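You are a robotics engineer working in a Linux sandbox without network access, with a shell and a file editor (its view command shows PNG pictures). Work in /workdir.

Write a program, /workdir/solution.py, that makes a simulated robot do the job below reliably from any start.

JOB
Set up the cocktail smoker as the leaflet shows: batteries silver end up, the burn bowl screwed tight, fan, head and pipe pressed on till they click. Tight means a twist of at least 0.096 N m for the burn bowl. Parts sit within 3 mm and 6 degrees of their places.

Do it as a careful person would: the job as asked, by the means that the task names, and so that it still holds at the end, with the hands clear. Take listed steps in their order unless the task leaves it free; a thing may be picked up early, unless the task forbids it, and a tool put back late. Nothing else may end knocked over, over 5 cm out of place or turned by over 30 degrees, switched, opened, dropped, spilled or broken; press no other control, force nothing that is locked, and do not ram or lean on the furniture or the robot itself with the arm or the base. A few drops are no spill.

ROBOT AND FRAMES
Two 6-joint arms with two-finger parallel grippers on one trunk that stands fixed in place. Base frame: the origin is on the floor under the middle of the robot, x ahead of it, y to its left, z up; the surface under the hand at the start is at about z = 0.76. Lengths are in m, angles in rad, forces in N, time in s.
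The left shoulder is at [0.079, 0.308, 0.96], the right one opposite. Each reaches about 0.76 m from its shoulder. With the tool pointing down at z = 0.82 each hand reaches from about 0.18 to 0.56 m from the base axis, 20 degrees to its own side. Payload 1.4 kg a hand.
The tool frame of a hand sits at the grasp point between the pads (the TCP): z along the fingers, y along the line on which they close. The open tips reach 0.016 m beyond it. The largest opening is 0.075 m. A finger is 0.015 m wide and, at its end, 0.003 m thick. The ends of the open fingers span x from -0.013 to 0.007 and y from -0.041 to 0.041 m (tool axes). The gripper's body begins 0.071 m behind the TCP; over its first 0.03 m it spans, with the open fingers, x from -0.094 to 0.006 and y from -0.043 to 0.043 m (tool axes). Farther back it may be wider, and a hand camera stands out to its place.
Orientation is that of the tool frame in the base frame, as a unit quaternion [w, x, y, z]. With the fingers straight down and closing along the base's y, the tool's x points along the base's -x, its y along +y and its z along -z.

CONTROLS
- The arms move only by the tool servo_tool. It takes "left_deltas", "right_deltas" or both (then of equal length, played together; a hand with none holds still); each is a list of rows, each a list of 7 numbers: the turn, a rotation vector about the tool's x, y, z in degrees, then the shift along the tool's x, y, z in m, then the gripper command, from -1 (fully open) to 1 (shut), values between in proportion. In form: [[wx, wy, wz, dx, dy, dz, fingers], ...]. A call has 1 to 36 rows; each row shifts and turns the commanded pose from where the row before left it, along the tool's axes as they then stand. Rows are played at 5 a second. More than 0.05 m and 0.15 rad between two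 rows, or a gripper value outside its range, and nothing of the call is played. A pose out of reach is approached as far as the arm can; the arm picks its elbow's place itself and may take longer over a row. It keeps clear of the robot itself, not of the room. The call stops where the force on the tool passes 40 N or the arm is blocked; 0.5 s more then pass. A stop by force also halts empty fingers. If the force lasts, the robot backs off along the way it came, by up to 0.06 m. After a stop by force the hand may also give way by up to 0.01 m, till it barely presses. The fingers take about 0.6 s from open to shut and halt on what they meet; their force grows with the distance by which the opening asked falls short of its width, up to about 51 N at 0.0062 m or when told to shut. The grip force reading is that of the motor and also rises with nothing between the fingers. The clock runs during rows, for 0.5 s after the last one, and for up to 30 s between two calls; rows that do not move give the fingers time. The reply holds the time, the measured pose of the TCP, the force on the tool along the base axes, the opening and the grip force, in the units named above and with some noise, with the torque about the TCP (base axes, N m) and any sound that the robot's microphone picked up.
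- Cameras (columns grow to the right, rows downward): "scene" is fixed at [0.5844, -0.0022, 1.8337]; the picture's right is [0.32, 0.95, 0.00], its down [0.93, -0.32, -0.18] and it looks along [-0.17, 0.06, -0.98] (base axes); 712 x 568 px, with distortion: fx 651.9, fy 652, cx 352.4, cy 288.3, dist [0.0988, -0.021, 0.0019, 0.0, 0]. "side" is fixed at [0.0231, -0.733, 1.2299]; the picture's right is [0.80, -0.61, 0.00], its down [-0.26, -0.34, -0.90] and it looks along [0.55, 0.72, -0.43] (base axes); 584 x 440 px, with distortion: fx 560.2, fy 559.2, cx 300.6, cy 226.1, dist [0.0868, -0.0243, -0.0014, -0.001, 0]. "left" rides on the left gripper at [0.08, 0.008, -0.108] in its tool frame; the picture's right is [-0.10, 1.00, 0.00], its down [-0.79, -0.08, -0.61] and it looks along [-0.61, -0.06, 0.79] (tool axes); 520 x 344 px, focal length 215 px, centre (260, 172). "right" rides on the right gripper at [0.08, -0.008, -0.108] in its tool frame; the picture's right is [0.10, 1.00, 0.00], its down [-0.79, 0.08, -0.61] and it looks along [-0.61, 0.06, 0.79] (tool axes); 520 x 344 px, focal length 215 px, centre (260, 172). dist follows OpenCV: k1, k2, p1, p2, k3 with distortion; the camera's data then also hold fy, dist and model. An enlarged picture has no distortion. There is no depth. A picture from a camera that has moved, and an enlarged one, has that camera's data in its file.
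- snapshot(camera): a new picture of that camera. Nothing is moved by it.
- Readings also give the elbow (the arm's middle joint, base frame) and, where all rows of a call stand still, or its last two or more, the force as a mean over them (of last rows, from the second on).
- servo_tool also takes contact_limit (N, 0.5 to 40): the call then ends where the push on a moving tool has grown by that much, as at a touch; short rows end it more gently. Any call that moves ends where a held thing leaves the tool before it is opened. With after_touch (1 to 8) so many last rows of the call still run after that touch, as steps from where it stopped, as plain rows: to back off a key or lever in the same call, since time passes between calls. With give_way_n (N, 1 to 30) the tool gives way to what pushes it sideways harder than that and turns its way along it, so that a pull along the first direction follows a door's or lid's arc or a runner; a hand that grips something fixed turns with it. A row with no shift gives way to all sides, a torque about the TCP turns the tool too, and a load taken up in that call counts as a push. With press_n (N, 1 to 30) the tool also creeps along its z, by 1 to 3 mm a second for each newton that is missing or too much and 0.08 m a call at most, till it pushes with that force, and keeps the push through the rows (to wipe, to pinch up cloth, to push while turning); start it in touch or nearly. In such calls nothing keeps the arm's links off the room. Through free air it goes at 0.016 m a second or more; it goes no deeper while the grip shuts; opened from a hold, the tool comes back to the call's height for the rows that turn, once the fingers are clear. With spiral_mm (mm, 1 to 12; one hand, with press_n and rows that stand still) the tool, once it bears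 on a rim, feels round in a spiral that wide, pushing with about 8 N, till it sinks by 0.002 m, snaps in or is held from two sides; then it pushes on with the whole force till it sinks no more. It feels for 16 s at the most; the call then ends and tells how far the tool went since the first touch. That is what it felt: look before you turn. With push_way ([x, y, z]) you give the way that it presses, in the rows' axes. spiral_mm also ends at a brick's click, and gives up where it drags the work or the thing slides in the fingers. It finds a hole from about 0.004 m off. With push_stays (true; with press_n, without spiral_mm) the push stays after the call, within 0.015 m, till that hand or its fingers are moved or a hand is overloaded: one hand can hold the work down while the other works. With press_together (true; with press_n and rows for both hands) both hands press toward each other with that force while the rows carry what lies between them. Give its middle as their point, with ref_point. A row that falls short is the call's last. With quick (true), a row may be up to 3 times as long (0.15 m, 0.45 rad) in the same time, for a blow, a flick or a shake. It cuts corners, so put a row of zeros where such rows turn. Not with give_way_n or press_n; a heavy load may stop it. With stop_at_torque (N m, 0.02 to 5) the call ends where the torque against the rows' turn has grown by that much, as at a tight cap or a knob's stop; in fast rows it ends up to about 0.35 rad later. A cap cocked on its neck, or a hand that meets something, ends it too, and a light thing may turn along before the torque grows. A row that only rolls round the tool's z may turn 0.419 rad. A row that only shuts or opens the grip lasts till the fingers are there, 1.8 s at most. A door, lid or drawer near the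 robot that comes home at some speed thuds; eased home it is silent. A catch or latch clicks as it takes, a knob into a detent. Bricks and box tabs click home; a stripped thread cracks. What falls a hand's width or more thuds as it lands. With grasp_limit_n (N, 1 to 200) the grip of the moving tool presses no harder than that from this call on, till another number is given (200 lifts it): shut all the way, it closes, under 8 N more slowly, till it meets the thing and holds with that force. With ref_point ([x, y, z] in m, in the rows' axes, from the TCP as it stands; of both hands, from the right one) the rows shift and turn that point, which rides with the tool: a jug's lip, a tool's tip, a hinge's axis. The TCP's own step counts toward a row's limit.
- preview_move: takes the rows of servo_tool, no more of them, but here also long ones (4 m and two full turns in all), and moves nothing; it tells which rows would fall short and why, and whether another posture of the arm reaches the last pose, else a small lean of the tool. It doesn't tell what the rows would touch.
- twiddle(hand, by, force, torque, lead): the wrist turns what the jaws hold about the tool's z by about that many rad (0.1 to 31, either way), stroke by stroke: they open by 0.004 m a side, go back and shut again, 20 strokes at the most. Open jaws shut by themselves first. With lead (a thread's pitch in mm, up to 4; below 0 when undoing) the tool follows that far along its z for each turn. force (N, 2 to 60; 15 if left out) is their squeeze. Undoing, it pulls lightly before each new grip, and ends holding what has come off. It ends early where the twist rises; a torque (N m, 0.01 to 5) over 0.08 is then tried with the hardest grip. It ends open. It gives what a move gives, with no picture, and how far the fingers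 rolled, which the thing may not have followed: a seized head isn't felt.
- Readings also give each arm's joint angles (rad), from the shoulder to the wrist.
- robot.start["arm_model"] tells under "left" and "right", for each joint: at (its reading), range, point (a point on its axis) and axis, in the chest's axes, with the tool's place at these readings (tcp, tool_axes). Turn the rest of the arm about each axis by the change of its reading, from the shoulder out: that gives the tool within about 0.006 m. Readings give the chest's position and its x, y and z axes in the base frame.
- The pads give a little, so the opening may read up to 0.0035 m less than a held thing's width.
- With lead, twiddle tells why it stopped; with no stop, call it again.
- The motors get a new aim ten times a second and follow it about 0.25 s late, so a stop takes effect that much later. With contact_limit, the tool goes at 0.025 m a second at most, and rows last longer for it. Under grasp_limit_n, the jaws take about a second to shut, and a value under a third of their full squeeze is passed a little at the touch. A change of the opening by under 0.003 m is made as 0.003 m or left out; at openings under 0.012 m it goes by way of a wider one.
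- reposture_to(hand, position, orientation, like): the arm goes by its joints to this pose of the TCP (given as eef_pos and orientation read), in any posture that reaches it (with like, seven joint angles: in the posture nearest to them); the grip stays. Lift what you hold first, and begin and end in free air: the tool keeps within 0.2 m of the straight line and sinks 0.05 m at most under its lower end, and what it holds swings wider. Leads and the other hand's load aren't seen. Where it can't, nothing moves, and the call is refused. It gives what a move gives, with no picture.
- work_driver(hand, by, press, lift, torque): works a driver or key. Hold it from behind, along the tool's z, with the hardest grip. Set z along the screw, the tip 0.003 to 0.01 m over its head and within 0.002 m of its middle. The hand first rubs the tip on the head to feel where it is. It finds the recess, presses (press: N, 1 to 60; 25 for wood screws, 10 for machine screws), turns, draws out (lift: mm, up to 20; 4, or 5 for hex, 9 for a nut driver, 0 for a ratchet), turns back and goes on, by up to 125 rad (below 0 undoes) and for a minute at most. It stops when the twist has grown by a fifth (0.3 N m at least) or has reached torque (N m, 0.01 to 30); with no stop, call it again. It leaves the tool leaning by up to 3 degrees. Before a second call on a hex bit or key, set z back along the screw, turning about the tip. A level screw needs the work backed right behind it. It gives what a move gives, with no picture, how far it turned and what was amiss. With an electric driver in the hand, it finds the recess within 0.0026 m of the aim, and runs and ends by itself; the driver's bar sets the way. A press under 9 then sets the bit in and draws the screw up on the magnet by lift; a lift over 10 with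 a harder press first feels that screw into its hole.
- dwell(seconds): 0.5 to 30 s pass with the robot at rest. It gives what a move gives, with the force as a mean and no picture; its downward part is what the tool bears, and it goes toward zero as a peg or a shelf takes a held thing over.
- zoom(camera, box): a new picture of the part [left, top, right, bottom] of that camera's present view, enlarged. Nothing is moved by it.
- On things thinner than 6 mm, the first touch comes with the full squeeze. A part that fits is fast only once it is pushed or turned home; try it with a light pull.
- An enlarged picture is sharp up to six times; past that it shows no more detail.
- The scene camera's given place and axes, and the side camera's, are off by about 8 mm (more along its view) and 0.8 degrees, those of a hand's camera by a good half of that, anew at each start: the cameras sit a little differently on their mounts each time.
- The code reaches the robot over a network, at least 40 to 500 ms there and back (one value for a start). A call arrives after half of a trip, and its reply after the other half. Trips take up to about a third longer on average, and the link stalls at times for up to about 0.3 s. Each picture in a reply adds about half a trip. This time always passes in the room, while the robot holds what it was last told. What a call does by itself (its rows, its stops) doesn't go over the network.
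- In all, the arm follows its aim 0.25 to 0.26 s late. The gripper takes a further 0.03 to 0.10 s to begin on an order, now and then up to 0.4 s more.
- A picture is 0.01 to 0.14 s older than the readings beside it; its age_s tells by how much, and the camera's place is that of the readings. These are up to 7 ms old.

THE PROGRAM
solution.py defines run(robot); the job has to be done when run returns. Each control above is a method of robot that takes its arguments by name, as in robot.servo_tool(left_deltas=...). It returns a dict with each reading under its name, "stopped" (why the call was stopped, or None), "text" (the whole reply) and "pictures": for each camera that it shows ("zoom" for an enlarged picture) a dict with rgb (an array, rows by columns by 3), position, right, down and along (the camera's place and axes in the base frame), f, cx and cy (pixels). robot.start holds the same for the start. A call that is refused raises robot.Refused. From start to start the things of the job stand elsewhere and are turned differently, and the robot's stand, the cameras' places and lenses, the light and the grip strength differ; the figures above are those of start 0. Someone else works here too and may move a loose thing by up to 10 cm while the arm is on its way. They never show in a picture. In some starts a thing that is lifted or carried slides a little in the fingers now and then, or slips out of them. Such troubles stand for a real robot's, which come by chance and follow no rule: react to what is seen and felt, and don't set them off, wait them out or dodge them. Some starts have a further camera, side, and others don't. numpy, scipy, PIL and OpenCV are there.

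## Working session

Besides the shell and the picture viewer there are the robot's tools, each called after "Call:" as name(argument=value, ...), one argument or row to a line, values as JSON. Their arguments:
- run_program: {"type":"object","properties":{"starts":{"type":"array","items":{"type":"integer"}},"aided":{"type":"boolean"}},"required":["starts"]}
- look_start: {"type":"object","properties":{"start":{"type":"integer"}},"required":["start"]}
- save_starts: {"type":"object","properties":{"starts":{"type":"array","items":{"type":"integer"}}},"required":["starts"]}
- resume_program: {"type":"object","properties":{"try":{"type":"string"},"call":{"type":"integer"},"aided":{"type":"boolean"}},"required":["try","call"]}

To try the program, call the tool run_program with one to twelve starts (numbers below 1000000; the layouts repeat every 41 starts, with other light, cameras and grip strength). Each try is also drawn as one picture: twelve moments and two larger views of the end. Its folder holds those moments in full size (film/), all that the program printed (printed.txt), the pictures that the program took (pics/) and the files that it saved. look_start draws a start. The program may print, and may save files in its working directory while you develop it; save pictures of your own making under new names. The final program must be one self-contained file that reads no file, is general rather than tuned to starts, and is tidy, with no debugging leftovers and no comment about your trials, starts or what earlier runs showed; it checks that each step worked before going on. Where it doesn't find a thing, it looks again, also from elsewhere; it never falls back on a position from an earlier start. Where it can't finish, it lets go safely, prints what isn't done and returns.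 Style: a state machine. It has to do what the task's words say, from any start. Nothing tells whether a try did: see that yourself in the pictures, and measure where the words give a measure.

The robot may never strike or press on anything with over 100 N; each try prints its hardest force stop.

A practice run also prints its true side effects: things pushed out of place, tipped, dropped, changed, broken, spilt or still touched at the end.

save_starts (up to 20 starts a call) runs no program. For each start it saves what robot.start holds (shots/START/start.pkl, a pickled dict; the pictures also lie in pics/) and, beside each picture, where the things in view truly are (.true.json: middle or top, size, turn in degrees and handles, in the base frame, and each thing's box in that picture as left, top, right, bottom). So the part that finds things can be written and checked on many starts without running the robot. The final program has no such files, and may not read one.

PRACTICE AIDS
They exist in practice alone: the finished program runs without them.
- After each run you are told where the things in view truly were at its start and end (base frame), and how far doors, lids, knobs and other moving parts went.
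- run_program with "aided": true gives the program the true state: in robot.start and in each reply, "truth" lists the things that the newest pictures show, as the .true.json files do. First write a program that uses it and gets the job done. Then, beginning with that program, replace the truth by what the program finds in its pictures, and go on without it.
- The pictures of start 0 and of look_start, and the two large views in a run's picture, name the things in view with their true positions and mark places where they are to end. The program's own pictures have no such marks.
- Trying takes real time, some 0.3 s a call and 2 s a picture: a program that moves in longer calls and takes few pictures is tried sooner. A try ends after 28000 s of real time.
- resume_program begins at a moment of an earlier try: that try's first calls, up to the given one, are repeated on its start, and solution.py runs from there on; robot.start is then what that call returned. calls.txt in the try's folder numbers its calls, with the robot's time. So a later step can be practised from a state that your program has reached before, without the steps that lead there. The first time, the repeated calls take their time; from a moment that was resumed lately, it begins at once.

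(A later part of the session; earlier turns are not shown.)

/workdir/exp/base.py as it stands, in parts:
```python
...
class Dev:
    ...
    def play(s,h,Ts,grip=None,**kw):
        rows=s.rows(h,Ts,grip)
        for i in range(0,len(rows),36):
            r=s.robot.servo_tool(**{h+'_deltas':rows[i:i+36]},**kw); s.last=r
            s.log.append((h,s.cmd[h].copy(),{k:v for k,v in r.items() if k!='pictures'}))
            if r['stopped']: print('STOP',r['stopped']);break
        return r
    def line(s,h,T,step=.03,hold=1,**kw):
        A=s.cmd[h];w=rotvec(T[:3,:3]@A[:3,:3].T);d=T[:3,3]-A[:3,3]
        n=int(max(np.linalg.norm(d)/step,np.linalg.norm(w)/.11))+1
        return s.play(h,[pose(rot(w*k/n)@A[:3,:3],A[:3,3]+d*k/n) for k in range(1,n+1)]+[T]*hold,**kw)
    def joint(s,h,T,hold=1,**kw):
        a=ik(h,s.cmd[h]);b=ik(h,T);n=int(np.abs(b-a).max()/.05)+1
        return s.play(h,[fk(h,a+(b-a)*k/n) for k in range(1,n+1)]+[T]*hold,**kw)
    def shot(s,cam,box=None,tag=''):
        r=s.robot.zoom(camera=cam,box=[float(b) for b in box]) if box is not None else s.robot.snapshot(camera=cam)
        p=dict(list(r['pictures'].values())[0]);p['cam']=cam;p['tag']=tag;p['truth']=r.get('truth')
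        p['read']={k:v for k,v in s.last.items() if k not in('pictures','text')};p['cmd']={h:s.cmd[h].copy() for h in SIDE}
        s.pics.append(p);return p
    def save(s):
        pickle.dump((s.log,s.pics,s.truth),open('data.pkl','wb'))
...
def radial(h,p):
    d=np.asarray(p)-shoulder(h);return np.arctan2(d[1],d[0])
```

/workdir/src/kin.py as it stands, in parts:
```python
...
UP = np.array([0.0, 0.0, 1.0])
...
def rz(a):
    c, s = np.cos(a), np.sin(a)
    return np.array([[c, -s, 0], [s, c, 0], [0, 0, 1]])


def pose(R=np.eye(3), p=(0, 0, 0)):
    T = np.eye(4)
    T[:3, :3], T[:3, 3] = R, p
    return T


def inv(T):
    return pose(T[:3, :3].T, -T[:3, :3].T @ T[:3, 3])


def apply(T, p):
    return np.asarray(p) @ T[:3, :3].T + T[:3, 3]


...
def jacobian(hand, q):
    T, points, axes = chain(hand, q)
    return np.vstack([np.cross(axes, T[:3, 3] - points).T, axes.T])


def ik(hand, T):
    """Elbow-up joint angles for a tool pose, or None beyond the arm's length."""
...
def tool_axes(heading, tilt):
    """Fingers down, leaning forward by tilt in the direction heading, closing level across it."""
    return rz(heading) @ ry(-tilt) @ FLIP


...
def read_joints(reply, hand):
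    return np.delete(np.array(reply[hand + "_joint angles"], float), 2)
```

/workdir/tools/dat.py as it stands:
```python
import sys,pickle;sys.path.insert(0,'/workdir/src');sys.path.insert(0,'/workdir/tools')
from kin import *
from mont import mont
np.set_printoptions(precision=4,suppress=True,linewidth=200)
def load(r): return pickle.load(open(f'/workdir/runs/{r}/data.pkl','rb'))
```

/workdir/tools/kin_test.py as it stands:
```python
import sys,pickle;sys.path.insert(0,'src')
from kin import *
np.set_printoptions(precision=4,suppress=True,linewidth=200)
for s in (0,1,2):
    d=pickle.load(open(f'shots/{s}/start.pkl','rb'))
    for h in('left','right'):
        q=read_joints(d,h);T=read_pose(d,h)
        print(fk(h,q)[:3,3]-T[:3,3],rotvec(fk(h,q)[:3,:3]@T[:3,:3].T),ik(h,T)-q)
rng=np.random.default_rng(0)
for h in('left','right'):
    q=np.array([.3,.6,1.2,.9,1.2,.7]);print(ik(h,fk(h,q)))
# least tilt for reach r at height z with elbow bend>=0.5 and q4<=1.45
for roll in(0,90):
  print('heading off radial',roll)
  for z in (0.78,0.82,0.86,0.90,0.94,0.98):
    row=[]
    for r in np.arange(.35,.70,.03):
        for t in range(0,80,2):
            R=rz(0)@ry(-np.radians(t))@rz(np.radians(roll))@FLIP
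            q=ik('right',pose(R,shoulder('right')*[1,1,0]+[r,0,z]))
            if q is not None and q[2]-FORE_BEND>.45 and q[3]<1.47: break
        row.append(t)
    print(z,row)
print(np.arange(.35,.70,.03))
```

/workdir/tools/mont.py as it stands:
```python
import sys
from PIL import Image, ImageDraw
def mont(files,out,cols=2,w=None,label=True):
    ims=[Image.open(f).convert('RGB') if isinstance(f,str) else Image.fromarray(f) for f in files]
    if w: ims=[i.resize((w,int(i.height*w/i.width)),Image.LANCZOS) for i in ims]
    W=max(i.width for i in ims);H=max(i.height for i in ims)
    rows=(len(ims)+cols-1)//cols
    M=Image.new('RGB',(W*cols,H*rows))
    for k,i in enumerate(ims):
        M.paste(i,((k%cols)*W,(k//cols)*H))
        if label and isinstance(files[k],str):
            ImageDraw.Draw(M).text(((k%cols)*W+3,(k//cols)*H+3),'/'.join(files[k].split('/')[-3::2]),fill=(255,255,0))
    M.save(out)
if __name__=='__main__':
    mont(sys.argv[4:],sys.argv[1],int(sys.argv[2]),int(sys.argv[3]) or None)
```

View /workdir/tmp/a.png

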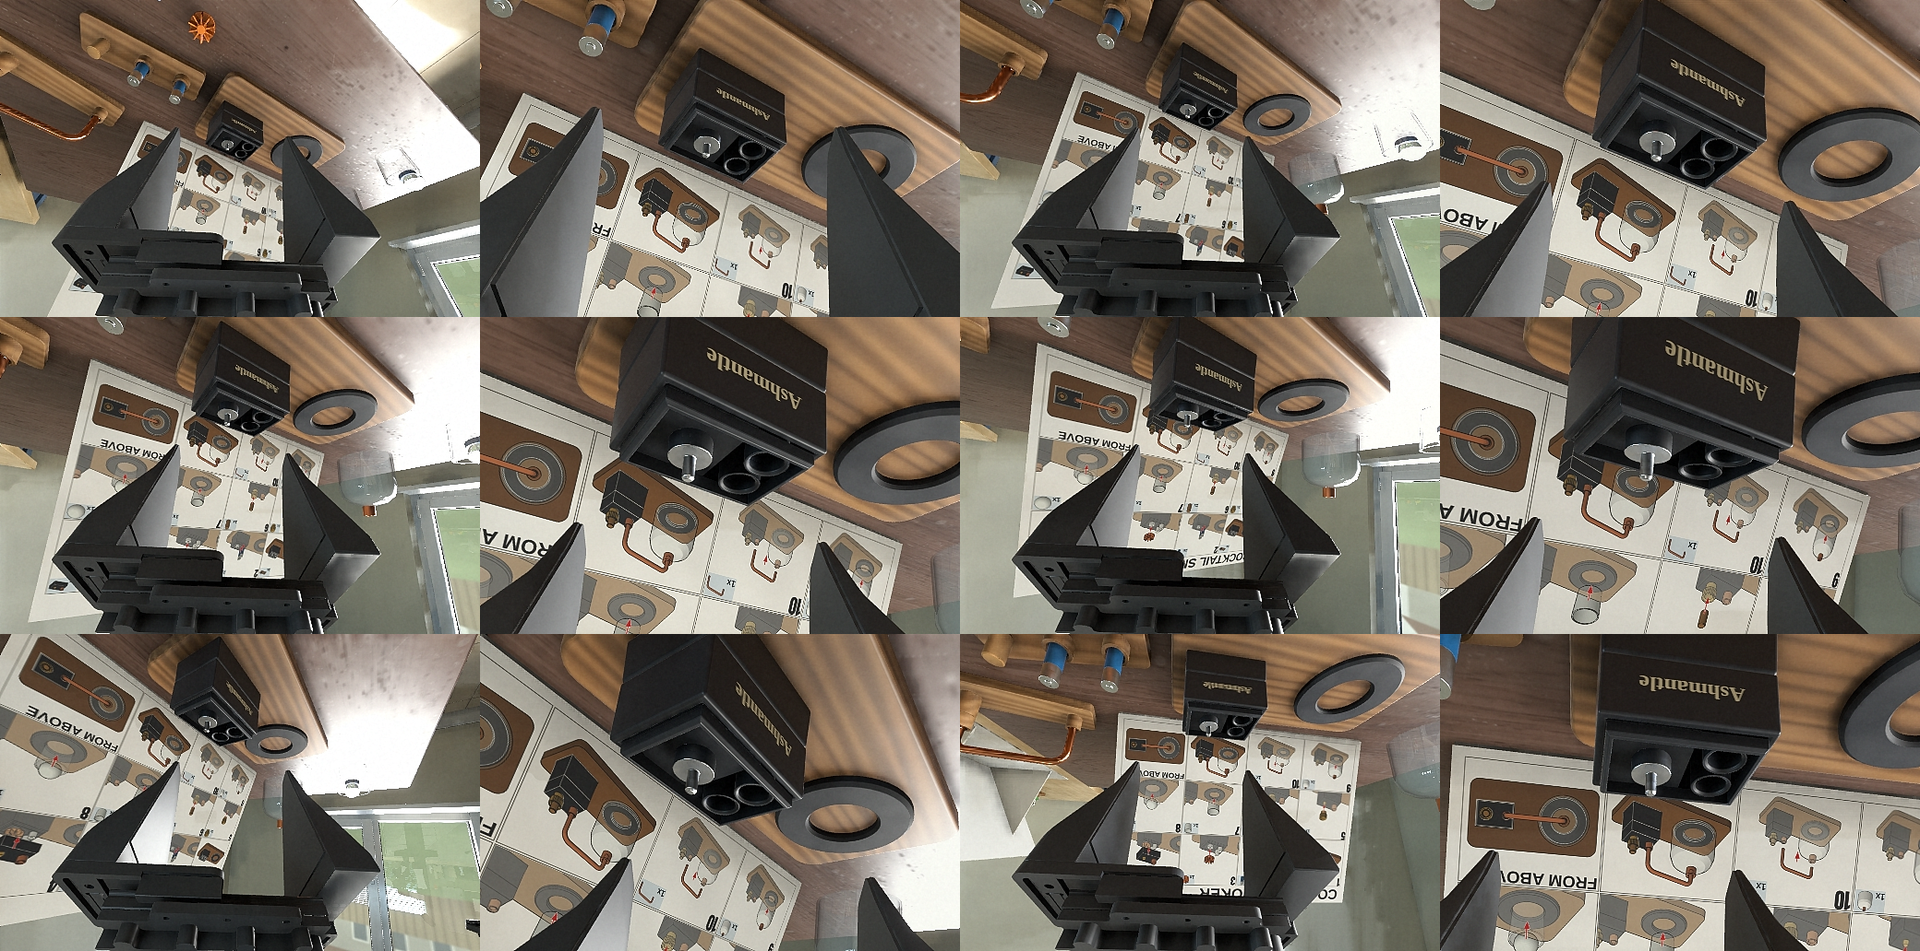

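View /workdir/tmp/b.png

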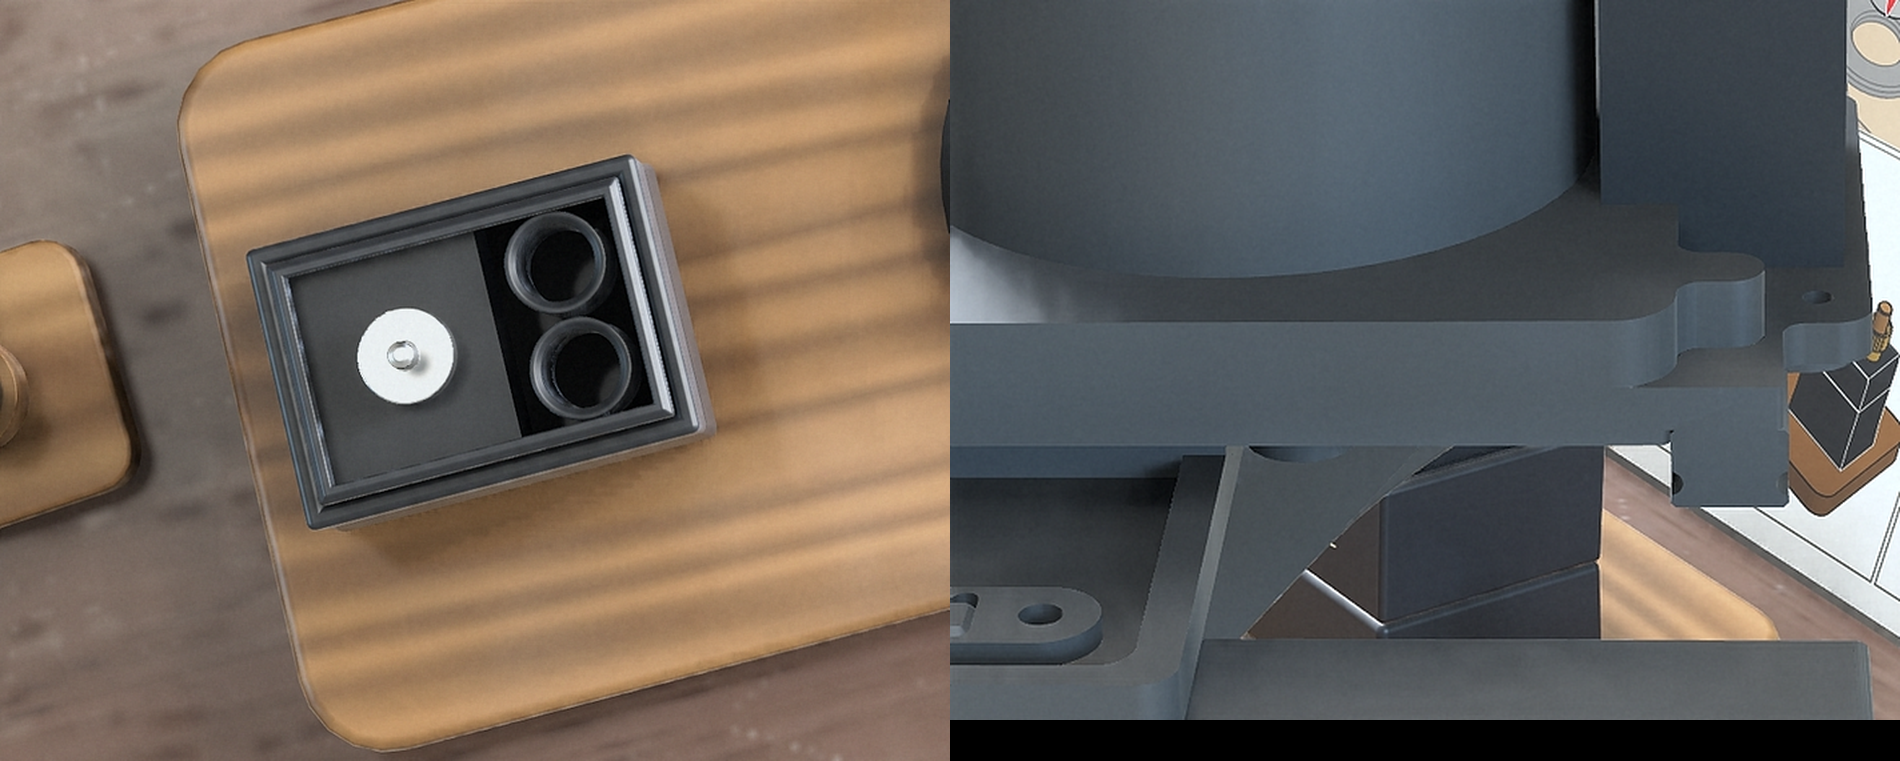

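```bash
cd /workdir; cat >> exp/base.py <<'E'
LOG=open('log.txt','w')
def say(*a):
    print(*a,file=LOG,flush=True)
E
cat > exp/e2.py <<'E'
def run(robot):
    D=Dev(robot);h='right'
    p=[.2,.42,1.0];D.joint('left',pose(tool_axes(radial('left',p),0),p))
    for tilt,dh,xy in[(10,0,(.40,-.02)),(35,0,(.43,.05)),(35,-30,(.43,.05))]:
        R=tool_axes(radial(h,[*xy,0])+np.radians(dh),np.radians(tilt))
        D.joint(h,pose(R,[*xy,.93]),grip=1.)
        D.line(h,pose(R,[*xy,.80]),hold=3)
        D.shot(h,None,'free');D.shot(h,[170,90,350,210],'free')
        say('tilt',tilt,dh)
        for z in list(np.arange(.785,.70,-.006))+[.73,.75,.77,.80]:
            r=D.play(h,[pose(R,[*xy,z])]*3)
            q=read_joints(r,h);qc=ik(h,D.cmd[h]);F=np.array(r[h+'_mean force']);M=np.array(r[h+'_moment'])
            tau=jacobian(h,q).T@np.r_[F,M]
            say(round(z,3),np.array(r[h+'_eef_pos']),F,M,'dq',q-qc,'tau',np.round(tau,2),r['stopped'])
            if abs(z-.707)<1e-3: D.shot(h,None,'loaded');D.shot(h,[170,90,350,210],'loaded')
            if r['stopped']:break
        D.line(h,pose(R,[*xy,.93]))
    say('contact limit')
    D.line(h,pose(R,[*xy,.80]),hold=3)
    r=D.line(h,pose(R,[*xy,.74]),step=.004,contact_limit=3);say(r['text'])
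    r=D.robot.servo_tool(right_deltas=[[0,0,0,0,0,0,1]]*3);say(r['right_eef_pos'],r['right_mean force'])
    r=D.robot.servo_tool(right_deltas=[[0,0,0,0,0,0,1]]*30,press_n=20,push_way=list(map(float,R.T@[0,0,-1])));say(r['text'])
    r=D.robot.servo_tool(right_deltas=[[0,0,0,0,0,0,1]]*3);say(r['right_eef_pos'],r['right_orientation'],r['right_mean force'])
    D.line(h,pose(R,[*xy,.85]));say(D.last['right_eef_pos'])
    D.save()
E
cat src/kin.py exp/base.py exp/e2.py > solution.py
```

```text
(no output)
```

Call:
run_program(
  starts=[0],
  aided=true,
)

```text
start 0: the program ran to its end; ended at 108 s after 80 calls; force stops 1, the hardest at 42 N; side effects: none; picture: runs/005_start0/film.png
truly, at the start (base frame, m): battery middle [0.517, -0.176, 0.799], turned -90.0 degrees; battery middle [0.516, -0.228, 0.799], turned -90.0 degrees; oak pellet middle [0.516, -0.28, 0.789], turned -90.0 degrees; rocks glass middle [0.466, 0.255, 0.792], turned -93.0 degrees; ice ball middle [0.486, 0.369, 0.783], turned -103.0 degrees; smoke dome middle [0.651, 0.307, 0.825], turned -105.0 degrees; fan wheel middle [0.439, -0.176, 0.767], turned -88.0 degrees; smoker head middle [0.402, -0.26, 0.782], turned -96.0 degrees; burn bowl middle [0.377, -0.368, 0.773], turned -105.0 degrees; smoke pipe middle [0.623, -0.338, 0.815], turned 72.0 degrees; parts holder middle [0.516, -0.228, 0.774], turned -90.0 degrees; ice mould middle [0.486, 0.369, 0.765], turned -103.0 degrees; smoker board middle [0.546, 0.009, 0.806], turned -94.0 degrees; parts holder middle [0.623, -0.339, 0.791], turned -108.0 degrees
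truly, at the end (base frame, m): battery middle [0.517, -0.176, 0.799], turned -90.0 degrees; battery middle [0.516, -0.228, 0.799], turned -90.0 degrees; oak pellet middle [0.516, -0.28, 0.789], turned -90.0 degrees; rocks glass middle [0.466, 0.255, 0.792], turned -93.0 degrees; ice ball middle [0.486, 0.369, 0.783], turned -103.0 degrees; smoke dome middle [0.651, 0.307, 0.825], turned -105.0 degrees; fan wheel middle [0.439, -0.176, 0.767], turned -88.0 degrees; smoker head middle [0.402, -0.26, 0.782], turned -96.0 degrees; burn bowl middle [0.377, -0.368, 0.773], turned -105.0 degrees; smoke pipe middle [0.623, -0.338, 0.815], turned 72.0 degrees; smoker board middle [0.546, 0.009, 0.806], turned -94.0 degrees; leaflet middle [0.721, -0.013, 0.905], turned -95.0 degrees; parts holder middle [0.516, -0.228, 0.774], turned -90.0 degrees; ice mould middle [0.486, 0.369, 0.765], turned -103.0 degrees; parts holder middle [0.623, -0.339, 0.791], turned -108.0 degrees
STOP stopped in row 3 (right hand): the force on the tool passed its limit at 42 N (the readings are from after the stop); the commanded pose is now the measured one
```

```bash
cd /workdir; grep -v "^left\|^chest" $(ls -d runs/* | tail -1)/log.txt
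```

```text
tilt 10 0
0.785 [ 0.4013 -0.0178  0.7903] [ 0.15 -0.15  0.97] [ 0.02  0.01 -0.04] dq [-0.0009 -0.0099 -0.0052  0.0051 -0.0088  0.005 ] tau [-0.13 -0.42 -0.24 -0.01  0.02  0.03] None
0.779 [ 0.4015 -0.0169  0.7852] [ 0.03 -0.09  0.89] [-0.03  0.05 -0.01] dq [ 0.0001 -0.0107 -0.0067  0.0043 -0.0088  0.005 ] tau [-0.05 -0.31 -0.13  0.06  0.01  0.01] None
0.773 [ 0.4003 -0.0176  0.7784] [-0.79 -0.42  0.94] [ 0.    0.07 -0.01] dq [ 0.0001 -0.0108 -0.0015  0.0043 -0.0088  0.003 ] tau [ 0.07 -0.18  0.16  0.27 -0.07  0.03] None
0.767 [ 0.4008 -0.0175  0.7767] [-0.7  -0.74  4.6 ] [0.   0.02 0.  ] dq [ 0.0001 -0.0193 -0.0067  0.016  -0.0068  0.003 ] tau [-0.05 -1.74 -0.66  0.26  0.   -0.  ] None
0.761 [ 0.4008 -0.0175  0.7765] [-1.49 -1.01  5.22] [ 0.01  0.   -0.02] dq [ 0.0001 -0.0311 -0.0114  0.0324 -0.0068  0.003 ] tau [ 0.06 -1.88 -0.54  0.43 -0.04  0.03] None
0.755 [ 0.4007 -0.0174  0.7763] [-1.98 -1.54  7.51] [-0.02 -0.02  0.  ] dq [ 0.0001 -0.0412 -0.0155  0.0486 -0.0068  0.003 ] tau [ 0.03 -2.71 -0.79  0.61  0.01  0.  ] None
0.749 [ 0.4005 -0.0171  0.776 ] [-2.34 -2.5   9.96] [-0.01  0.06  0.03] dq [ 0.0001 -0.0536 -0.019   0.0645 -0.0068  0.005 ] tau [-0.16 -3.53 -0.97  0.88  0.02 -0.04] None
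0.743 [ 0.4008 -0.0174  0.7757] [-3.69 -2.93 12.64] [-0.02 -0.01 -0.01] dq [ 0.0001 -0.0663 -0.0219  0.0781 -0.0068  0.003 ] tau [ 0.03 -4.47 -1.15  1.15 -0.01  0.01] None
0.737 [ 0.4006 -0.0174  0.7756] [-5.22 -3.96 16.65] [ 0.04  0.01 -0.03] dq [ 0.0001 -0.0784 -0.0242  0.0935 -0.0068  0.005 ] tau [ 0.09 -5.84 -1.41  1.57 -0.1   0.05] None
0.731 [ 0.4003 -0.017   0.7755] [-5.15 -4.25 18.18] [-0.05  0.04  0.03] dq [ 0.0021 -0.0917 -0.0279  0.1106 -0.0068  0.005 ] tau [ 0.04 -6.39 -1.63  1.68 -0.02 -0.03] None
0.725 [ 0.4008 -0.0176  0.7752] [-5.23 -4.26 20.51] [-0.01  0.03 -0.01] dq [ 0.0001 -0.1034 -0.0291  0.1254 -0.0068  0.005 ] tau [ 0.02 -7.39 -2.15  1.67 -0.04  0.02] None
0.719 [ 0.4008 -0.0175  0.7748] [-6.27 -4.94 23.59] [0.02 0.07 0.01] dq [ 0.0001 -0.1133 -0.0347  0.1449 -0.0068  0.005 ] tau [ 0.1  -8.44 -2.36  2.01 -0.12  0.02] None
0.713 [ 0.4007 -0.0175  0.7746] [-6.53 -5.38 25.83] [-0.05  0.09  0.  ] dq [ 0.0001 -0.1275 -0.0347  0.1592 -0.0068  0.005 ] tau [ 0.01 -9.24 -2.63  2.19 -0.05  0.01] None
0.707 [ 0.4007 -0.0174  0.7744] [-7.57 -5.62 29.07] [-0.06  0.02 -0.01] dq [ 0.0001 -0.139  -0.0392  0.1761 -0.0068  0.005 ] tau [  0.21 -10.49  -3.06   2.39  -0.08   0.03] None
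0.701 [ 0.4008 -0.0173  0.7736] [-7.68 -6.46 31.9 ] [-0.07  0.02  0.02] dq [ 0.0001 -0.1487 -0.0451  0.1967 -0.0068  0.005 ] tau [ -0.01 -11.55  -3.44   2.59   0.01  -0.02] None
0.73 [ 0.4006 -0.017   0.7754] [-2.27 -1.36 19.36] [-0.12  0.11  0.01] dq [ 0.0001 -0.085  -0.0442  0.1281 -0.0068  0.005 ] tau [ 0.19 -7.55 -3.24  0.83 -0.07  0.01] None
0.75 [ 0.4009 -0.0172  0.7762] [ 0.47  0.37 11.8 ] [-0.07  0.03  0.  ] dq [ 0.0001 -0.0435 -0.0364  0.0789 -0.0068  0.003 ] tau [-0.01 -5.03 -2.79 -0.06  0.02 -0.  ] None
0.77 [ 0.4007 -0.0171  0.7768] [1.59 2.24 4.16] [-0.05  0.03  0.02] dq [ 0.0001 -0.0085 -0.0162  0.0196 -0.0068  0.003 ] tau [ 0.33 -2.19 -1.83 -0.59 -0.11  0.01] None
0.8 [ 0.3948 -0.0228  0.7905] [ 0.24 -0.07 -1.57] [ 0.03  0.03 -0.03] dq [-0.0009  0.0164  0.0105 -0.0009 -0.0088  0.002 ] tau [-0.12  0.63  0.3  -0.04 -0.    0.03] None
tilt 35 0
0.785 [0.4323 0.0515 0.7916] [ 0.25 -0.31  1.25] [ 0.    0.03 -0.02] dq [-0.0006 -0.0091 -0.0123  0.0146  0.0022  0.002 ] tau [-0.22 -0.59 -0.36 -0.1   0.06  0.01] None
0.779 [0.432  0.0519 0.7853] [-0.06  0.27  1.17] [-0.02  0.02 -0.01] dq [-0.0006 -0.0084 -0.0093  0.011   0.0022  0.002 ] tau [ 0.11 -0.57 -0.39 -0.12 -0.03  0.02] None
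0.773 [0.4324 0.0523 0.7796] [0.19 0.13 0.78] [-0.03  0.   -0.01] dq [-0.0006 -0.0081 -0.0118  0.0131  0.0022  0.002 ] tau [-0.03 -0.4  -0.3  -0.11  0.03 -0.01] None
0.767 [0.4325 0.0523 0.7733] [0.13 0.12 1.1 ] [-0.02  0.02  0.  ] dq [-0.0006 -0.0081 -0.0127  0.012   0.0022  0.002 ] tau [-0.   -0.55 -0.37 -0.12  0.   -0.  ] None
0.761 [0.4327 0.0523 0.7728] [-1.84 -1.88  5.28] [ 0.01 -0.02 -0.01] dq [-0.0006 -0.0204 -0.013   0.0257  0.0022  0.002 ] tau [-0.06 -2.13 -0.65  0.01  0.03 -0.  ] None
0.755 [0.4326 0.0527 0.7725] [-3.23 -3.65  7.75] [ 0.04  0.01 -0.01] dq [-0.0006 -0.0349 -0.0149  0.0421  0.0022  0.002 ] tau [-0.23 -2.93 -0.57  0.25  0.05  0.01] None
0.749 [0.4327 0.0526 0.7722] [-4.66 -4.45 10.79] [-0.02  0.    0.  ] dq [-0.0006 -0.0488 -0.0161  0.0562  0.0022  0.002 ] tau [-0.02 -4.09 -0.87  0.32  0.02 -0.01] None
0.743 [0.4326 0.0527 0.772 ] [-6.02 -5.8  12.75] [-0.01  0.06  0.  ] dq [-0.0006 -0.0639 -0.0169  0.072   0.0022  0.002 ] tau [-0.04 -4.66 -0.71  0.58 -0.01  0.01] None
0.737 [0.4327 0.0527 0.772 ] [-8.51 -7.97 16.41] [-0.02  0.04  0.01] dq [-0.0006 -0.0793 -0.0171  0.0856  0.0022  0.002 ] tau [ 0.03 -5.86 -0.62  0.91 -0.02 -0.  ] None
0.731 [0.4326 0.0528 0.7717] [-9.69 -9.44 19.22] [0.01 0.03 0.  ] dq [ 0.0014 -0.0929 -0.0167  0.1009  0.0022  0.002 ] tau [-0.1  -6.9  -0.78  1.01  0.01  0.01] None
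0.725 [0.4327 0.0527 0.7712] [-12.3  -11.48  23.04] [-0.01  0.01 -0.04] dq [ 0.0014 -0.1088 -0.0158  0.1139  0.0022  0.002 ] tau [ 0.03 -8.18 -0.73  1.33  0.01  0.04] None
0.719 [0.4326 0.0528 0.7709] [-13.91 -13.28  26.12] [-0.08  0.06 -0.03] dq [ 0.0014 -0.123  -0.0144  0.1286  0.0022  0.002 ] tau [-0.07 -9.13 -0.65  1.64  0.05  0.01] None
0.713 [0.4326 0.0529 0.7706] [-16.98 -15.6   30.22] [-0.02  0.02 -0.02] dq [ 0.0014 -0.1394 -0.0144  0.143   0.0022  0.002 ] tau [  0.16 -10.53  -0.57   1.98  -0.04   0.03] None
0.707 [0.4317 0.0507 0.7731] [-17.13 -16.71  32.91] [-0.03 -0.01  0.  ] dq [-0.0006 -0.161  -0.0218  0.1911  0.0032  0.002 ] tau [ -0.21 -11.66  -1.04   2.06   0.11  -0.04] stopped in row 3 (right hand): the force on the tool passed its limit at 42 N (the readings are from after the stop); the commanded pose is now the measured one
tilt 35 -30
0.785 [0.4331 0.0532 0.8532] [0.08 0.37 1.07] [-0.02  0.02  0.01] dq [-0.0003 -0.1122 -0.0977  0.1958 -0.0007  0.0009] tau [ 0.12 -0.53 -0.42 -0.14 -0.01 -0.  ] None
0.779 [0.4332 0.0536 0.8474] [-0.05 -0.09  0.57] [-0.01  0.03 -0.01] dq [-0.0003 -0.1139 -0.0931  0.1958 -0.0007  0.0009] tau [-0.03 -0.24 -0.13 -0.    0.01  0.  ] None
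0.773 [0.4327 0.0538 0.8421] [0.17 0.15 1.29] [ 0.01  0.03 -0.01] dq [-0.0003 -0.1218 -0.0849  0.1935 -0.0007  0.0009] tau [-0.01 -0.65 -0.48 -0.15  0.02  0.02] None
0.767 [0.433  0.0543 0.8359] [0.56 0.21 1.18] [0.03 0.04 0.01] dq [ 0.0017 -0.123  -0.0832  0.1941 -0.0007  0.0029] tau [-0.11 -0.64 -0.55 -0.22  0.02  0.02] None
0.761 [0.4327 0.0539 0.8293] [-0.17  0.05  1.23] [ 0.01  0.03 -0.02] dq [ 0.0017 -0.1276 -0.0739  0.1873 -0.0007  0.0029] tau [ 0.06 -0.58 -0.35 -0.08 -0.    0.03] None
0.755 [0.4338 0.0547 0.8235] [-0.15 -0.12  1.05] [-0.02  0.03  0.01] dq [-0.0003 -0.1274 -0.074   0.1883 -0.0007  0.0029] tau [ 0.02 -0.46 -0.24 -0.02  0.02 -0.02] None
0.749 [0.4333 0.0544 0.8157] [0.03 0.21 1.12] [0.   0.02 0.  ] dq [ 0.0017 -0.1296 -0.0656  0.1811 -0.0007  0.0029] tau [ 0.07 -0.56 -0.4  -0.13 -0.    0.01] None
0.743 [0.4335 0.0551 0.8118] [ 0.11 -0.12  1.36] [-0.01  0.01  0.  ] dq [ 0.0017 -0.135  -0.0627  0.1845 -0.0007  0.0029] tau [-0.08 -0.66 -0.41 -0.1   0.06 -0.01] None
0.737 [0.4335 0.0547 0.8058] [0.   0.34 0.84] [ 0.03  0.02 -0.03] dq [ 0.0017 -0.1397 -0.0542  0.1797 -0.0007  0.0029] tau [ 0.1  -0.46 -0.36 -0.14 -0.03  0.06] None
0.731 [0.4331 0.0542 0.7988] [-0.1   0.26  0.56] [0.01 0.03 0.02] dq [ 0.0017 -0.1417 -0.0471  0.1776 -0.0007  0.0029] tau [ 0.15 -0.28 -0.2  -0.06 -0.06  0.01] None
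0.725 [0.434  0.055  0.7934] [-0.02 -0.11  0.91] [-0.03  0.03 -0.04] dq [ 0.0017 -0.1429 -0.0465  0.1763 -0.0007  0.0029] tau [-0.07 -0.39 -0.2  -0.02  0.06  0.02] None
0.719 [0.4334 0.0547 0.7876] [0.04 0.3  0.98] [-0.02  0.02 -0.01] dq [ 0.0017 -0.1504 -0.0354  0.1716 -0.0007  0.0029] tau [ 0.09 -0.5  -0.36 -0.12 -0.    0.01] None
0.713 [0.4336 0.0546 0.7807] [-0.68 -0.63  0.75] [0.02 0.05 0.01] dq [ 0.0017 -0.1481 -0.0316  0.1696 -0.0007  0.0029] tau [ 0.02 -0.18  0.13  0.16 -0.02 -0.01] None
0.707 [0.4338 0.0552 0.7744] [-0.51 -0.04  1.55] [0.   0.01 0.02] dq [ 0.0017 -0.1501 -0.0274  0.1663 -0.0007  0.0029] tau [ 0.19 -0.69 -0.32 -0.05 -0.02 -0.01] None
0.701 [0.4342 0.0557 0.7731] [-2.17 -1.32  3.7 ] [0.   0.02 0.  ] dq [ 0.0017 -0.1633 -0.0246  0.1747  0.0003  0.0029] tau [ 0.28 -1.36 -0.2   0.23  0.02 -0.03] None
0.73 [0.4283 0.0491 0.7809] [ 0.82  0.59 -1.78] [ 0.01 -0.01 -0.01] dq [ 0.0017 -0.1132 -0.0321  0.1641 -0.0007  0.0009] tau [-0.08  0.67  0.15 -0.09 -0.03  0.03] None
0.75 [0.43   0.0508 0.8026] [ 0.04 -0.23 -1.51] [ 0.01 -0.01  0.02] dq [ 0.0017 -0.1062 -0.0494  0.1665 -0.0007  0.0009] tau [-0.08  0.75  0.5   0.15 -0.02 -0.02] None
0.77 [0.4303 0.0512 0.8228] [ 0.31  0.58 -1.69] [0.03 0.01 0.  ] dq [ 0.0017 -0.0934 -0.0746  0.1768 -0.0007  0.0009] tau [ 0.11  0.73  0.3  -0.02 -0.11  0.04] None
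0.8 [0.4298 0.0509 0.8537] [ 0.21  0.13 -1.25] [0.06 0.   0.01] dq [ 0.0017 -0.0801 -0.0983  0.1892 -0.0007 -0.0011] tau [-0.02  0.54  0.28  0.01 -0.07  0.03] None
contact limit
t: 97.4
right_eef_pos: [0.4329, 0.0543, 0.8081]
right_orientation: [0.303, -0.11, 0.946, 0.04]
right_force: [-0.9, 0.5, 1.1]
right_moment: [0.0, 0.05, -0.02]
right_grip_width: 0.0
right_grip_force: 0.1
right_joint angles: [0.824, 0.757, 0.0, 1.546, 0.297, 1.894, 0.501]
right_elbow: [0.1968, -0.152, 1.1521]
right joints allow a turn about the tool's z of: [1.571, -2.618]
stops so far: 1, the hardest at 42 N
[0.4329, 0.0543, 0.8081] [0.02, 0.36, 0.88]
t: 105.3
right_eef_pos: [0.4336, 0.0561, 0.7709]
right_orientation: [0.313, -0.118, 0.942, 0.029]
right_force: [-12.6, -9.5, 21.2]
right_mean force: [-8.25, -5.33, 14.74]
right_moment: [-0.01, 0.1, -0.01]
right_grip_width: 0.0003
right_grip_force: 0.4
right_joint angles: [0.836, 0.841, 0.0, 1.569, 0.187, 1.923, 0.487]
right_elbow: [0.2051, -0.139, 1.1359]
right joints allow a turn about the tool's z of: [1.571, -2.618]
stops so far: 1, the hardest at 42 N
[0.4336, 0.0561, 0.7709] [0.313, -0.118, 0.942, 0.029] [-12.09, -8.04, 21.11]
[0.4316, 0.0504, 0.8289]
```

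```bash
cd /workdir
python3 -c "
import sys;sys.path.insert(0,'tools')
from dat import *
log,pics,tr=load('004_start3')
mont([pics[i]['rgb'][::-1,::-1] for i in (10,12,16,22)],'tmp/a.png',2,950)
"
```

```text
(no output)
```

View /workdir/tmp/a.png

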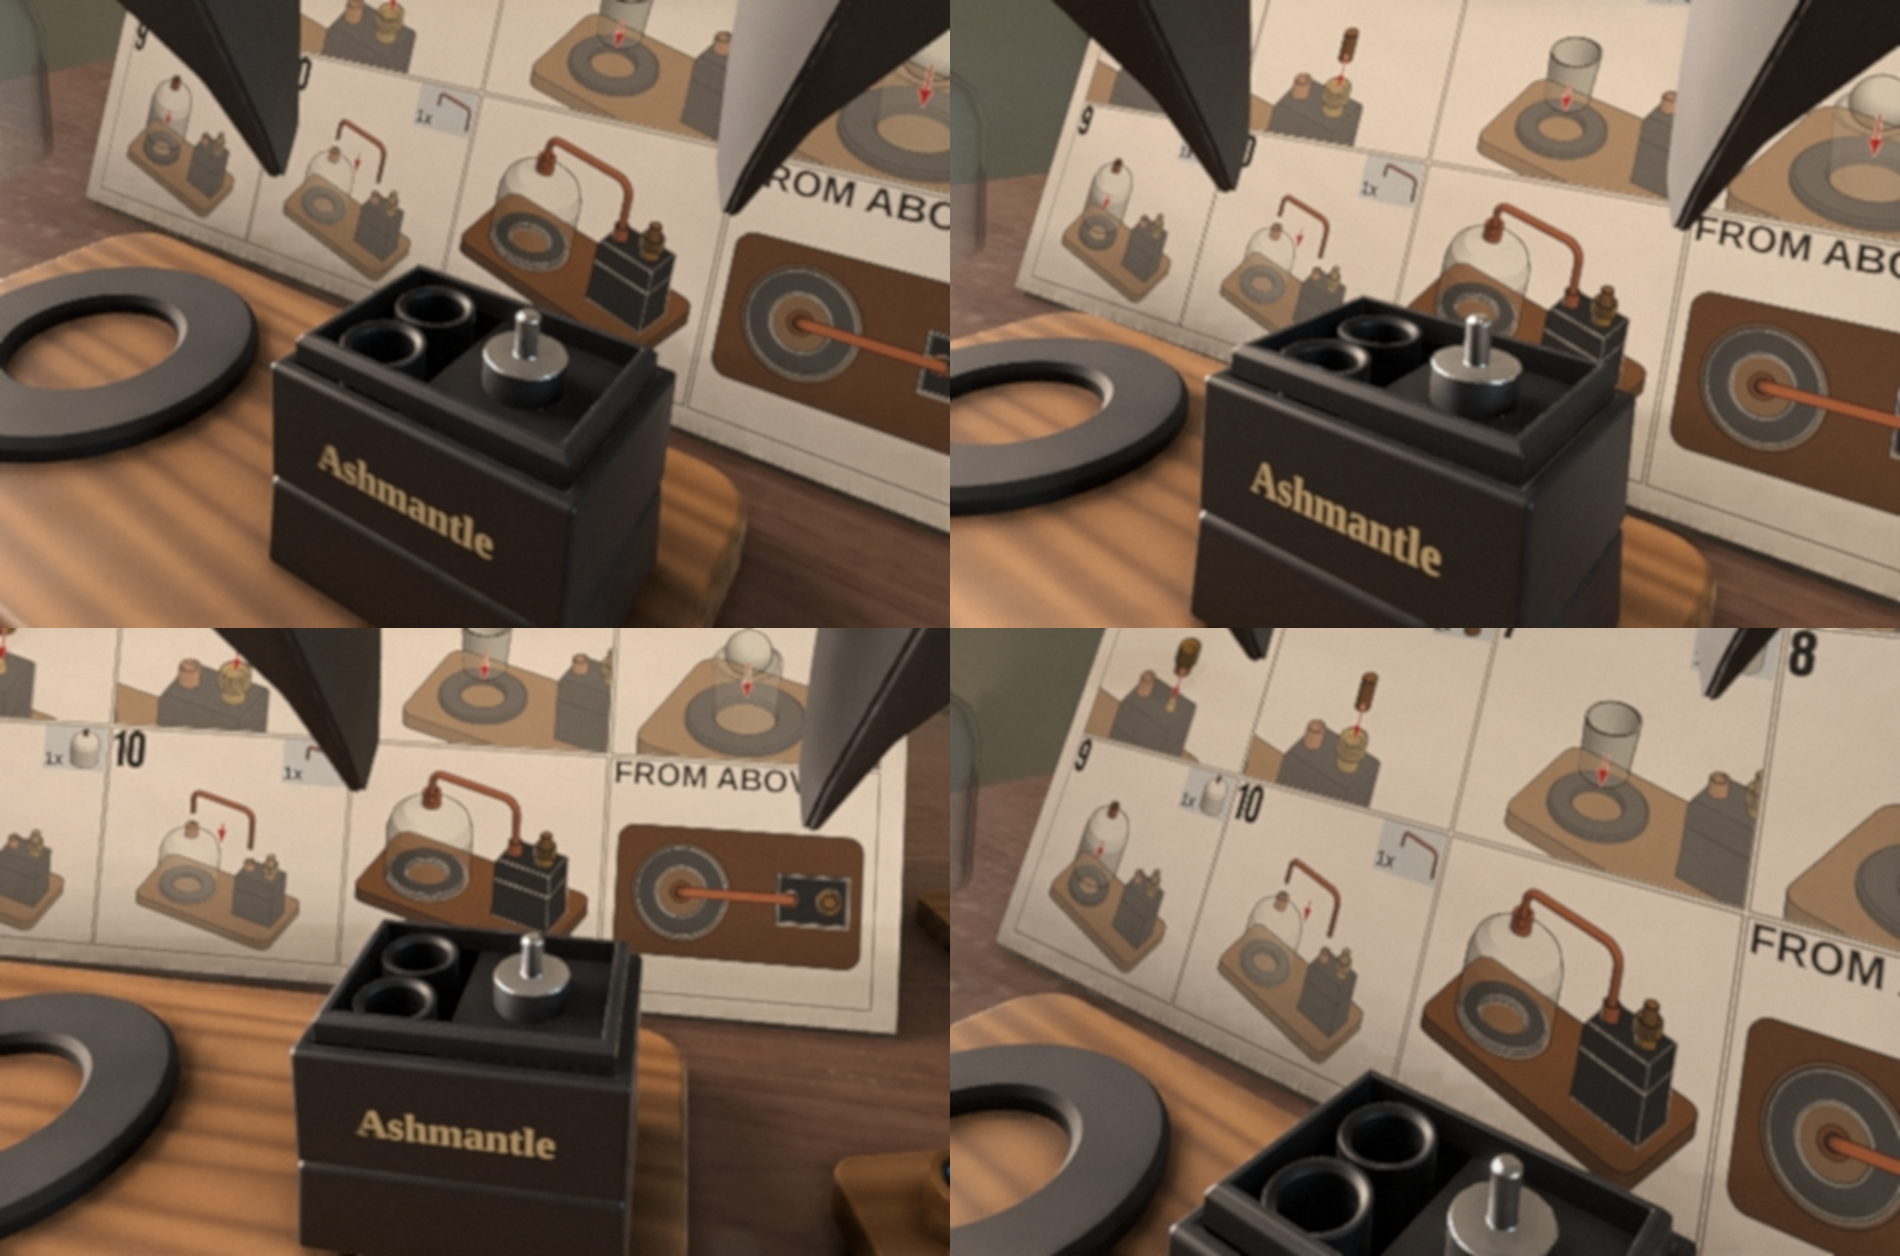

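```bash
cd /workdir; cat > src/shape.py <<'E'


def unit(v):
    v = np.asarray(v, float)
    return v / np.maximum(np.linalg.norm(v, axis=-1, keepdims=True), 1e-12)


def dots(a, b):
    return (a * b).sum(-1)


def rounded_rect(a, b, corner, count):
    """Points and outward normals round a rectangle of half sides a, b; count per side and corner."""
    points, normals = [], []
    for k, (u, v, n) in enumerate([(a, b, count[1]), (b, a, count[0])] * 2):
        turn = rz(k * np.pi / 2)
        along = ((np.arange(n) + 0.5) / n * 2 - 1) * (v - corner)
        arc = (np.arange(count[2]) + 0.5) / max(count[2], 1) * np.pi / 2
        out = np.vstack([np.tile([1.0, 0, 0], (n, 1)), np.c_[np.cos(arc), np.sin(arc), 0 * arc]])
        at = np.vstack([np.c_[np.full(n, u), along, np.zeros(n)], [u - corner, v - corner, 0] + corner * out[n:]])
        points.append(at @ turn.T)
        normals.append(out @ turn.T)
    return np.vstack(points), np.vstack(normals)


def circle(r, count):
    a = (np.arange(count) + 0.5) / count * 2 * np.pi
    out = np.c_[np.cos(a), np.sin(a), 0 * a]
    return r * out, out


class Shape:
    """The edges a camera can see of a thing, and convex solids that hide what lies behind them."""

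    def __init__(self):
        self.edges, self.solids = [], []

    def crease(self, points, face_a, face_b, mode="any", fillet=0.0, tag=""):
        """Edge between two faces. mode: 'any' when either face shows, 'both', or 'outline' when just one."""
        face_a, face_b = (np.broadcast_to(unit(f), points.shape) for f in (face_a, face_b))
        tangent, middle = unit(np.cross(face_a, face_b)), face_a + face_b
        core = points - fillet * middle / (1 + dots(face_a, face_b))[:, None]

        def seen(eye):
            ray = unit(eye - points)
            a, b = dots(face_a, ray), dots(face_b, ray)
            normal = unit(np.cross(tangent, ray))
            outline = a * b < 0
            normal *= np.sign(dots(normal, np.where(outline[:, None], middle, face_b - face_a)))[:, None]
            shows = {"any": np.maximum(a, b) > 0.03, "both": np.minimum(a, b) > 0.05, "outline": outline}[mode]
            return core + fillet * np.where(outline[:, None], normal, unit(middle)), normal, shows

        self.edges.append((seen, tag))
        return self

    def rim(self, loop, at, slope_a, slope_b, mode="any", fillet=0.0, tag=""):
        """Level edge along a loop; a slope is a face normal's angle above the outward level, in degrees."""
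        points, out = loop
        a, b = (np.cos(s) * out + np.sin(s) * UP for s in np.radians([slope_a, slope_b]))
        return self.crease(points + at, a, b, mode, fillet, tag)

    def uprights(self, at, a, b, z0, z1, count, fillet, tag=""):
        for sx, sy in ((1, 1), (1, -1), (-1, 1), (-1, -1)):
            points = np.c_[np.full(count, sx * a), np.full(count, sy * b), np.linspace(z0, z1, count)] + [*at, 0]
            self.crease(points, [sx, 0, 0], [0, sy, 0], "outline", fillet, tag)
        return self

    def lathe(self, at, r, z, slope=0.0, tag=""):
        """Outline of a turned surface with radii r at heights z."""
        r, z, slope = np.broadcast_arrays(r, z, slope)
        r, z, slope, side = np.tile(r, 2), np.tile(z, 2), np.tile(slope, 2), np.repeat([1, -1], len(z))

        def seen(eye):
            e = eye - [*at, 0]
            c = (r - np.tan(slope) * (e[2] - z)) / max(np.hypot(e[0], e[1]), 1e-9)
            a = np.arctan2(e[1], e[0]) + side * np.arccos(np.clip(c, -1, 1))
            normal = np.c_[np.cos(a) * np.cos(slope), np.sin(a) * np.cos(slope), np.sin(slope)]
            return np.c_[at[0] + r * np.cos(a), at[1] + r * np.sin(a), z], normal, np.abs(c) < 0.97

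        self.edges.append((seen, tag))
        return self

    def tube(self, centre, tangent, r, tag=""):
        centre, tangent, side = np.tile(centre, (2, 1)), np.tile(tangent, (2, 1)), np.repeat([1, -1], len(centre))

        def seen(eye):
            ray = eye - centre
            across = ray - tangent * dots(ray, tangent)[:, None]
            c = np.minimum(r / np.linalg.norm(across, axis=1), 1)[:, None]
            normal = unit(across) * c + unit(np.cross(tangent, across)) * side[:, None] * np.sqrt(1 - c * c)
            return centre + r * normal, normal, np.abs(dots(unit(ray), tangent)) < 0.93

        self.edges.append((seen, tag))
        return self

    def ball(self, at, r, count, tag=""):
        def seen(eye):
            w = unit(eye - at)
            u = unit(np.cross(w, [0.3, 0.5, 0.1]))
            c = r / np.linalg.norm(eye - at)
            normal = circle(1, count)[0] @ [u, np.cross(w, u), w] * np.sqrt(1 - c * c) + c * w
            return at + r * normal, normal, np.ones(count, bool)

        self.edges.append((seen, tag))
        return self

    def solid(self, points):
        self.solids.append(np.unique(np.round(ConvexHull(points).equations, 7), axis=0))
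        return self

    def prism(self, points, at, z0, z1):
        return self.solid(np.vstack([points + [*at, z0], points + [*at, z1]]))

    def hides(self, eye, points, margin=-0.0004):
        hidden = np.zeros(len(points), bool)
        for planes in self.solids:
            start = planes[:, :3] @ eye + planes[:, 3] - margin
            rate = (points - eye) @ planes[:, :3].T
            t = -start / np.where(np.abs(rate) < 1e-12, 1e-12, rate)
            enter = np.where(rate < 0, t, 0).max(1)
            hidden |= enter < np.minimum(np.where(rate >= 0, t, 1).min(1), 1)
        return hidden

    def outline(self, eye):
        """Edge points, their normals across the line of sight, whether each shows, and their tags."""
        parts = [seen(eye) for seen, _ in self.edges]
        points, normals, shows = (np.concatenate(x) for x in zip(*parts))
        shows[shows] = ~self.hides(eye, points[shows])
        return points, normals, shows, np.repeat([tag for _, tag in self.edges], [len(p[0]) for p in parts])
E
cat > tools/vis.py <<'E'
import sys,pickle,cv2
import numpy as np
from scipy.spatial import ConvexHull
from scipy.optimize import least_squares
from scipy import ndimage
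sys.path.insert(0,'/workdir/tools')
from mont import mont
exec(open('/workdir/src/kin.py').read());exec(open('/workdir/src/shape.py').read())
np.set_printoptions(precision=4,suppress=True,linewidth=200)
def load(r): return pickle.load(open(f'/workdir/runs/{r}/data.pkl','rb'))
def campose(p): 
    R=np.c_[p['right'],p['down'],p['along']];u,_,vt=np.linalg.svd(R);return pose(u@vt,p['position'])
def pix(p,Xc): return np.c_[p['cx']+p['f']*Xc[:,0]/Xc[:,2],p['cy']+p['f']*Xc[:,1]/Xc[:,2]]
def draw(p,items,k=2,gamma=.7):
    im=(255*(p['rgb']/255.)**gamma).astype(np.uint8)
    im=cv2.resize(im,None,fx=k,fy=k,interpolation=cv2.INTER_CUBIC)
    for sh,T in items:
        X,n,ok,tag=sh.outline(inv(T)[:3,3]);Xc=apply(T,X[ok]);Xc=Xc[Xc[:,2]>.01]
        for u in pix(p,Xc)*k:
            if 0<=u[0]<im.shape[1] and 0<=u[1]<im.shape[0]: cv2.circle(im,(int((u[0]-.5)*16),int((u[1]-.5)*16)),20,(0,255,0),-1,cv2.LINE_AA,4)
    return im
def thing(tr,name,i=0):
    t=[t for t in tr if t['name']==name][i];return pose(rz(np.radians(t['yaw'])),[*t['centre'][:2],t['foot_top_z'][0]])
E
cat > tools/boardm.py <<'E'
mm=1e-3
BD=dict(a=135,b=72,corner=20,top=14,fil=3,ux=90,ua=38,ub=27,sh=70,uf=1.2,la=34,lb=23,lip=76,lipa=33,lipb=22,mx=102,mr=9,mtop=82,sr=2.5,stop=92,rx=-55,ro=52,ri=30,rtop=19,rc=1.5,bx=70,by=10.5,br=9.5,btop=76)
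def board(d):
    g=type('g',(),{k:v*mm for k,v in d.items()})
    s=Shape()
    loop=rounded_rect(g.a,g.b,g.corner,(30,16,4))
    s.rim(loop,[0,0,g.top],0,90,'outline',g.fil,'board')
    s.prism(rounded_rect(g.a-1*mm,g.b-1*mm,g.corner,(2,2,2))[0],(0,0),0,g.top-1*mm)
    u=(g.ux,0)
    loop=rounded_rect(g.ua,g.ub,g.uf+.5*mm,(18,13,0))
    s.rim(loop,[*u,g.top],0,90,'both',0,'foot')
    s.rim(loop,[*u,g.sh],0,90,'outline',g.uf,'shoulder')
    s.uprights(u,g.ua,g.ub,g.top+3*mm,g.sh-3*mm,16,g.uf,'upright')
    box=lambda a,b:np.array([[a,b,0],[a,-b,0],[-a,b,0],[-a,-b,0]])
    s.prism(box(g.ua-.4*mm,g.ub-.4*mm),u,0,g.sh-.4*mm)
    s.rim(rounded_rect(g.lipa,g.lipb,mm,(18,13,0)),[*u,g.lip],20,90,'outline',0,'lip')
    s.prism(box(g.lipa,g.lipb),u,0,g.lip-1*mm)
    m=(g.mx,0)
    s.rim(circle(g.mr,28),[*m,g.mtop],0,90,'any',0,'motor')
    s.prism(circle(g.mr,12)[0],m,0,g.mtop)
    s.lathe(m,g.sr,np.linspace(g.mtop+1.5*mm,g.stop-1.5*mm,5),tag='shaft')
    s.rim(circle(g.sr,8),[*m,g.stop],0,90,'outline',.8*mm,'shaft')
    s.prism(circle(g.sr,8)[0],m,0,g.stop-.5*mm)
    r=(g.rx,0)
    s.rim(circle(g.ro,60),[*r,g.top],0,90,'both',0,'ring')
    s.rim(circle(g.ro,60),[*r,g.rtop],0,90,'outline',g.rc,'ring')
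    s.rim(circle(g.ri,40),[*r,g.top],180,90,'both',0,'hole')
    s.rim(circle(g.ri,40),[*r,g.rtop],180,90,'outline',g.rc,'hole')
    return s
E
python3 -c "
exec(open('tools/vis.py').read());exec(open('tools/boardm.py').read())
log,pics,tr=load('004_start0');B=thing(tr,'smoker board');s=board(BD)
mont([draw(pics[i],[(s,inv(campose(pics[i]))@B)],2) for i in (2,6,8,16,26,28)],'tmp/a.png',3,640)
"
```

```text
(no output)
```

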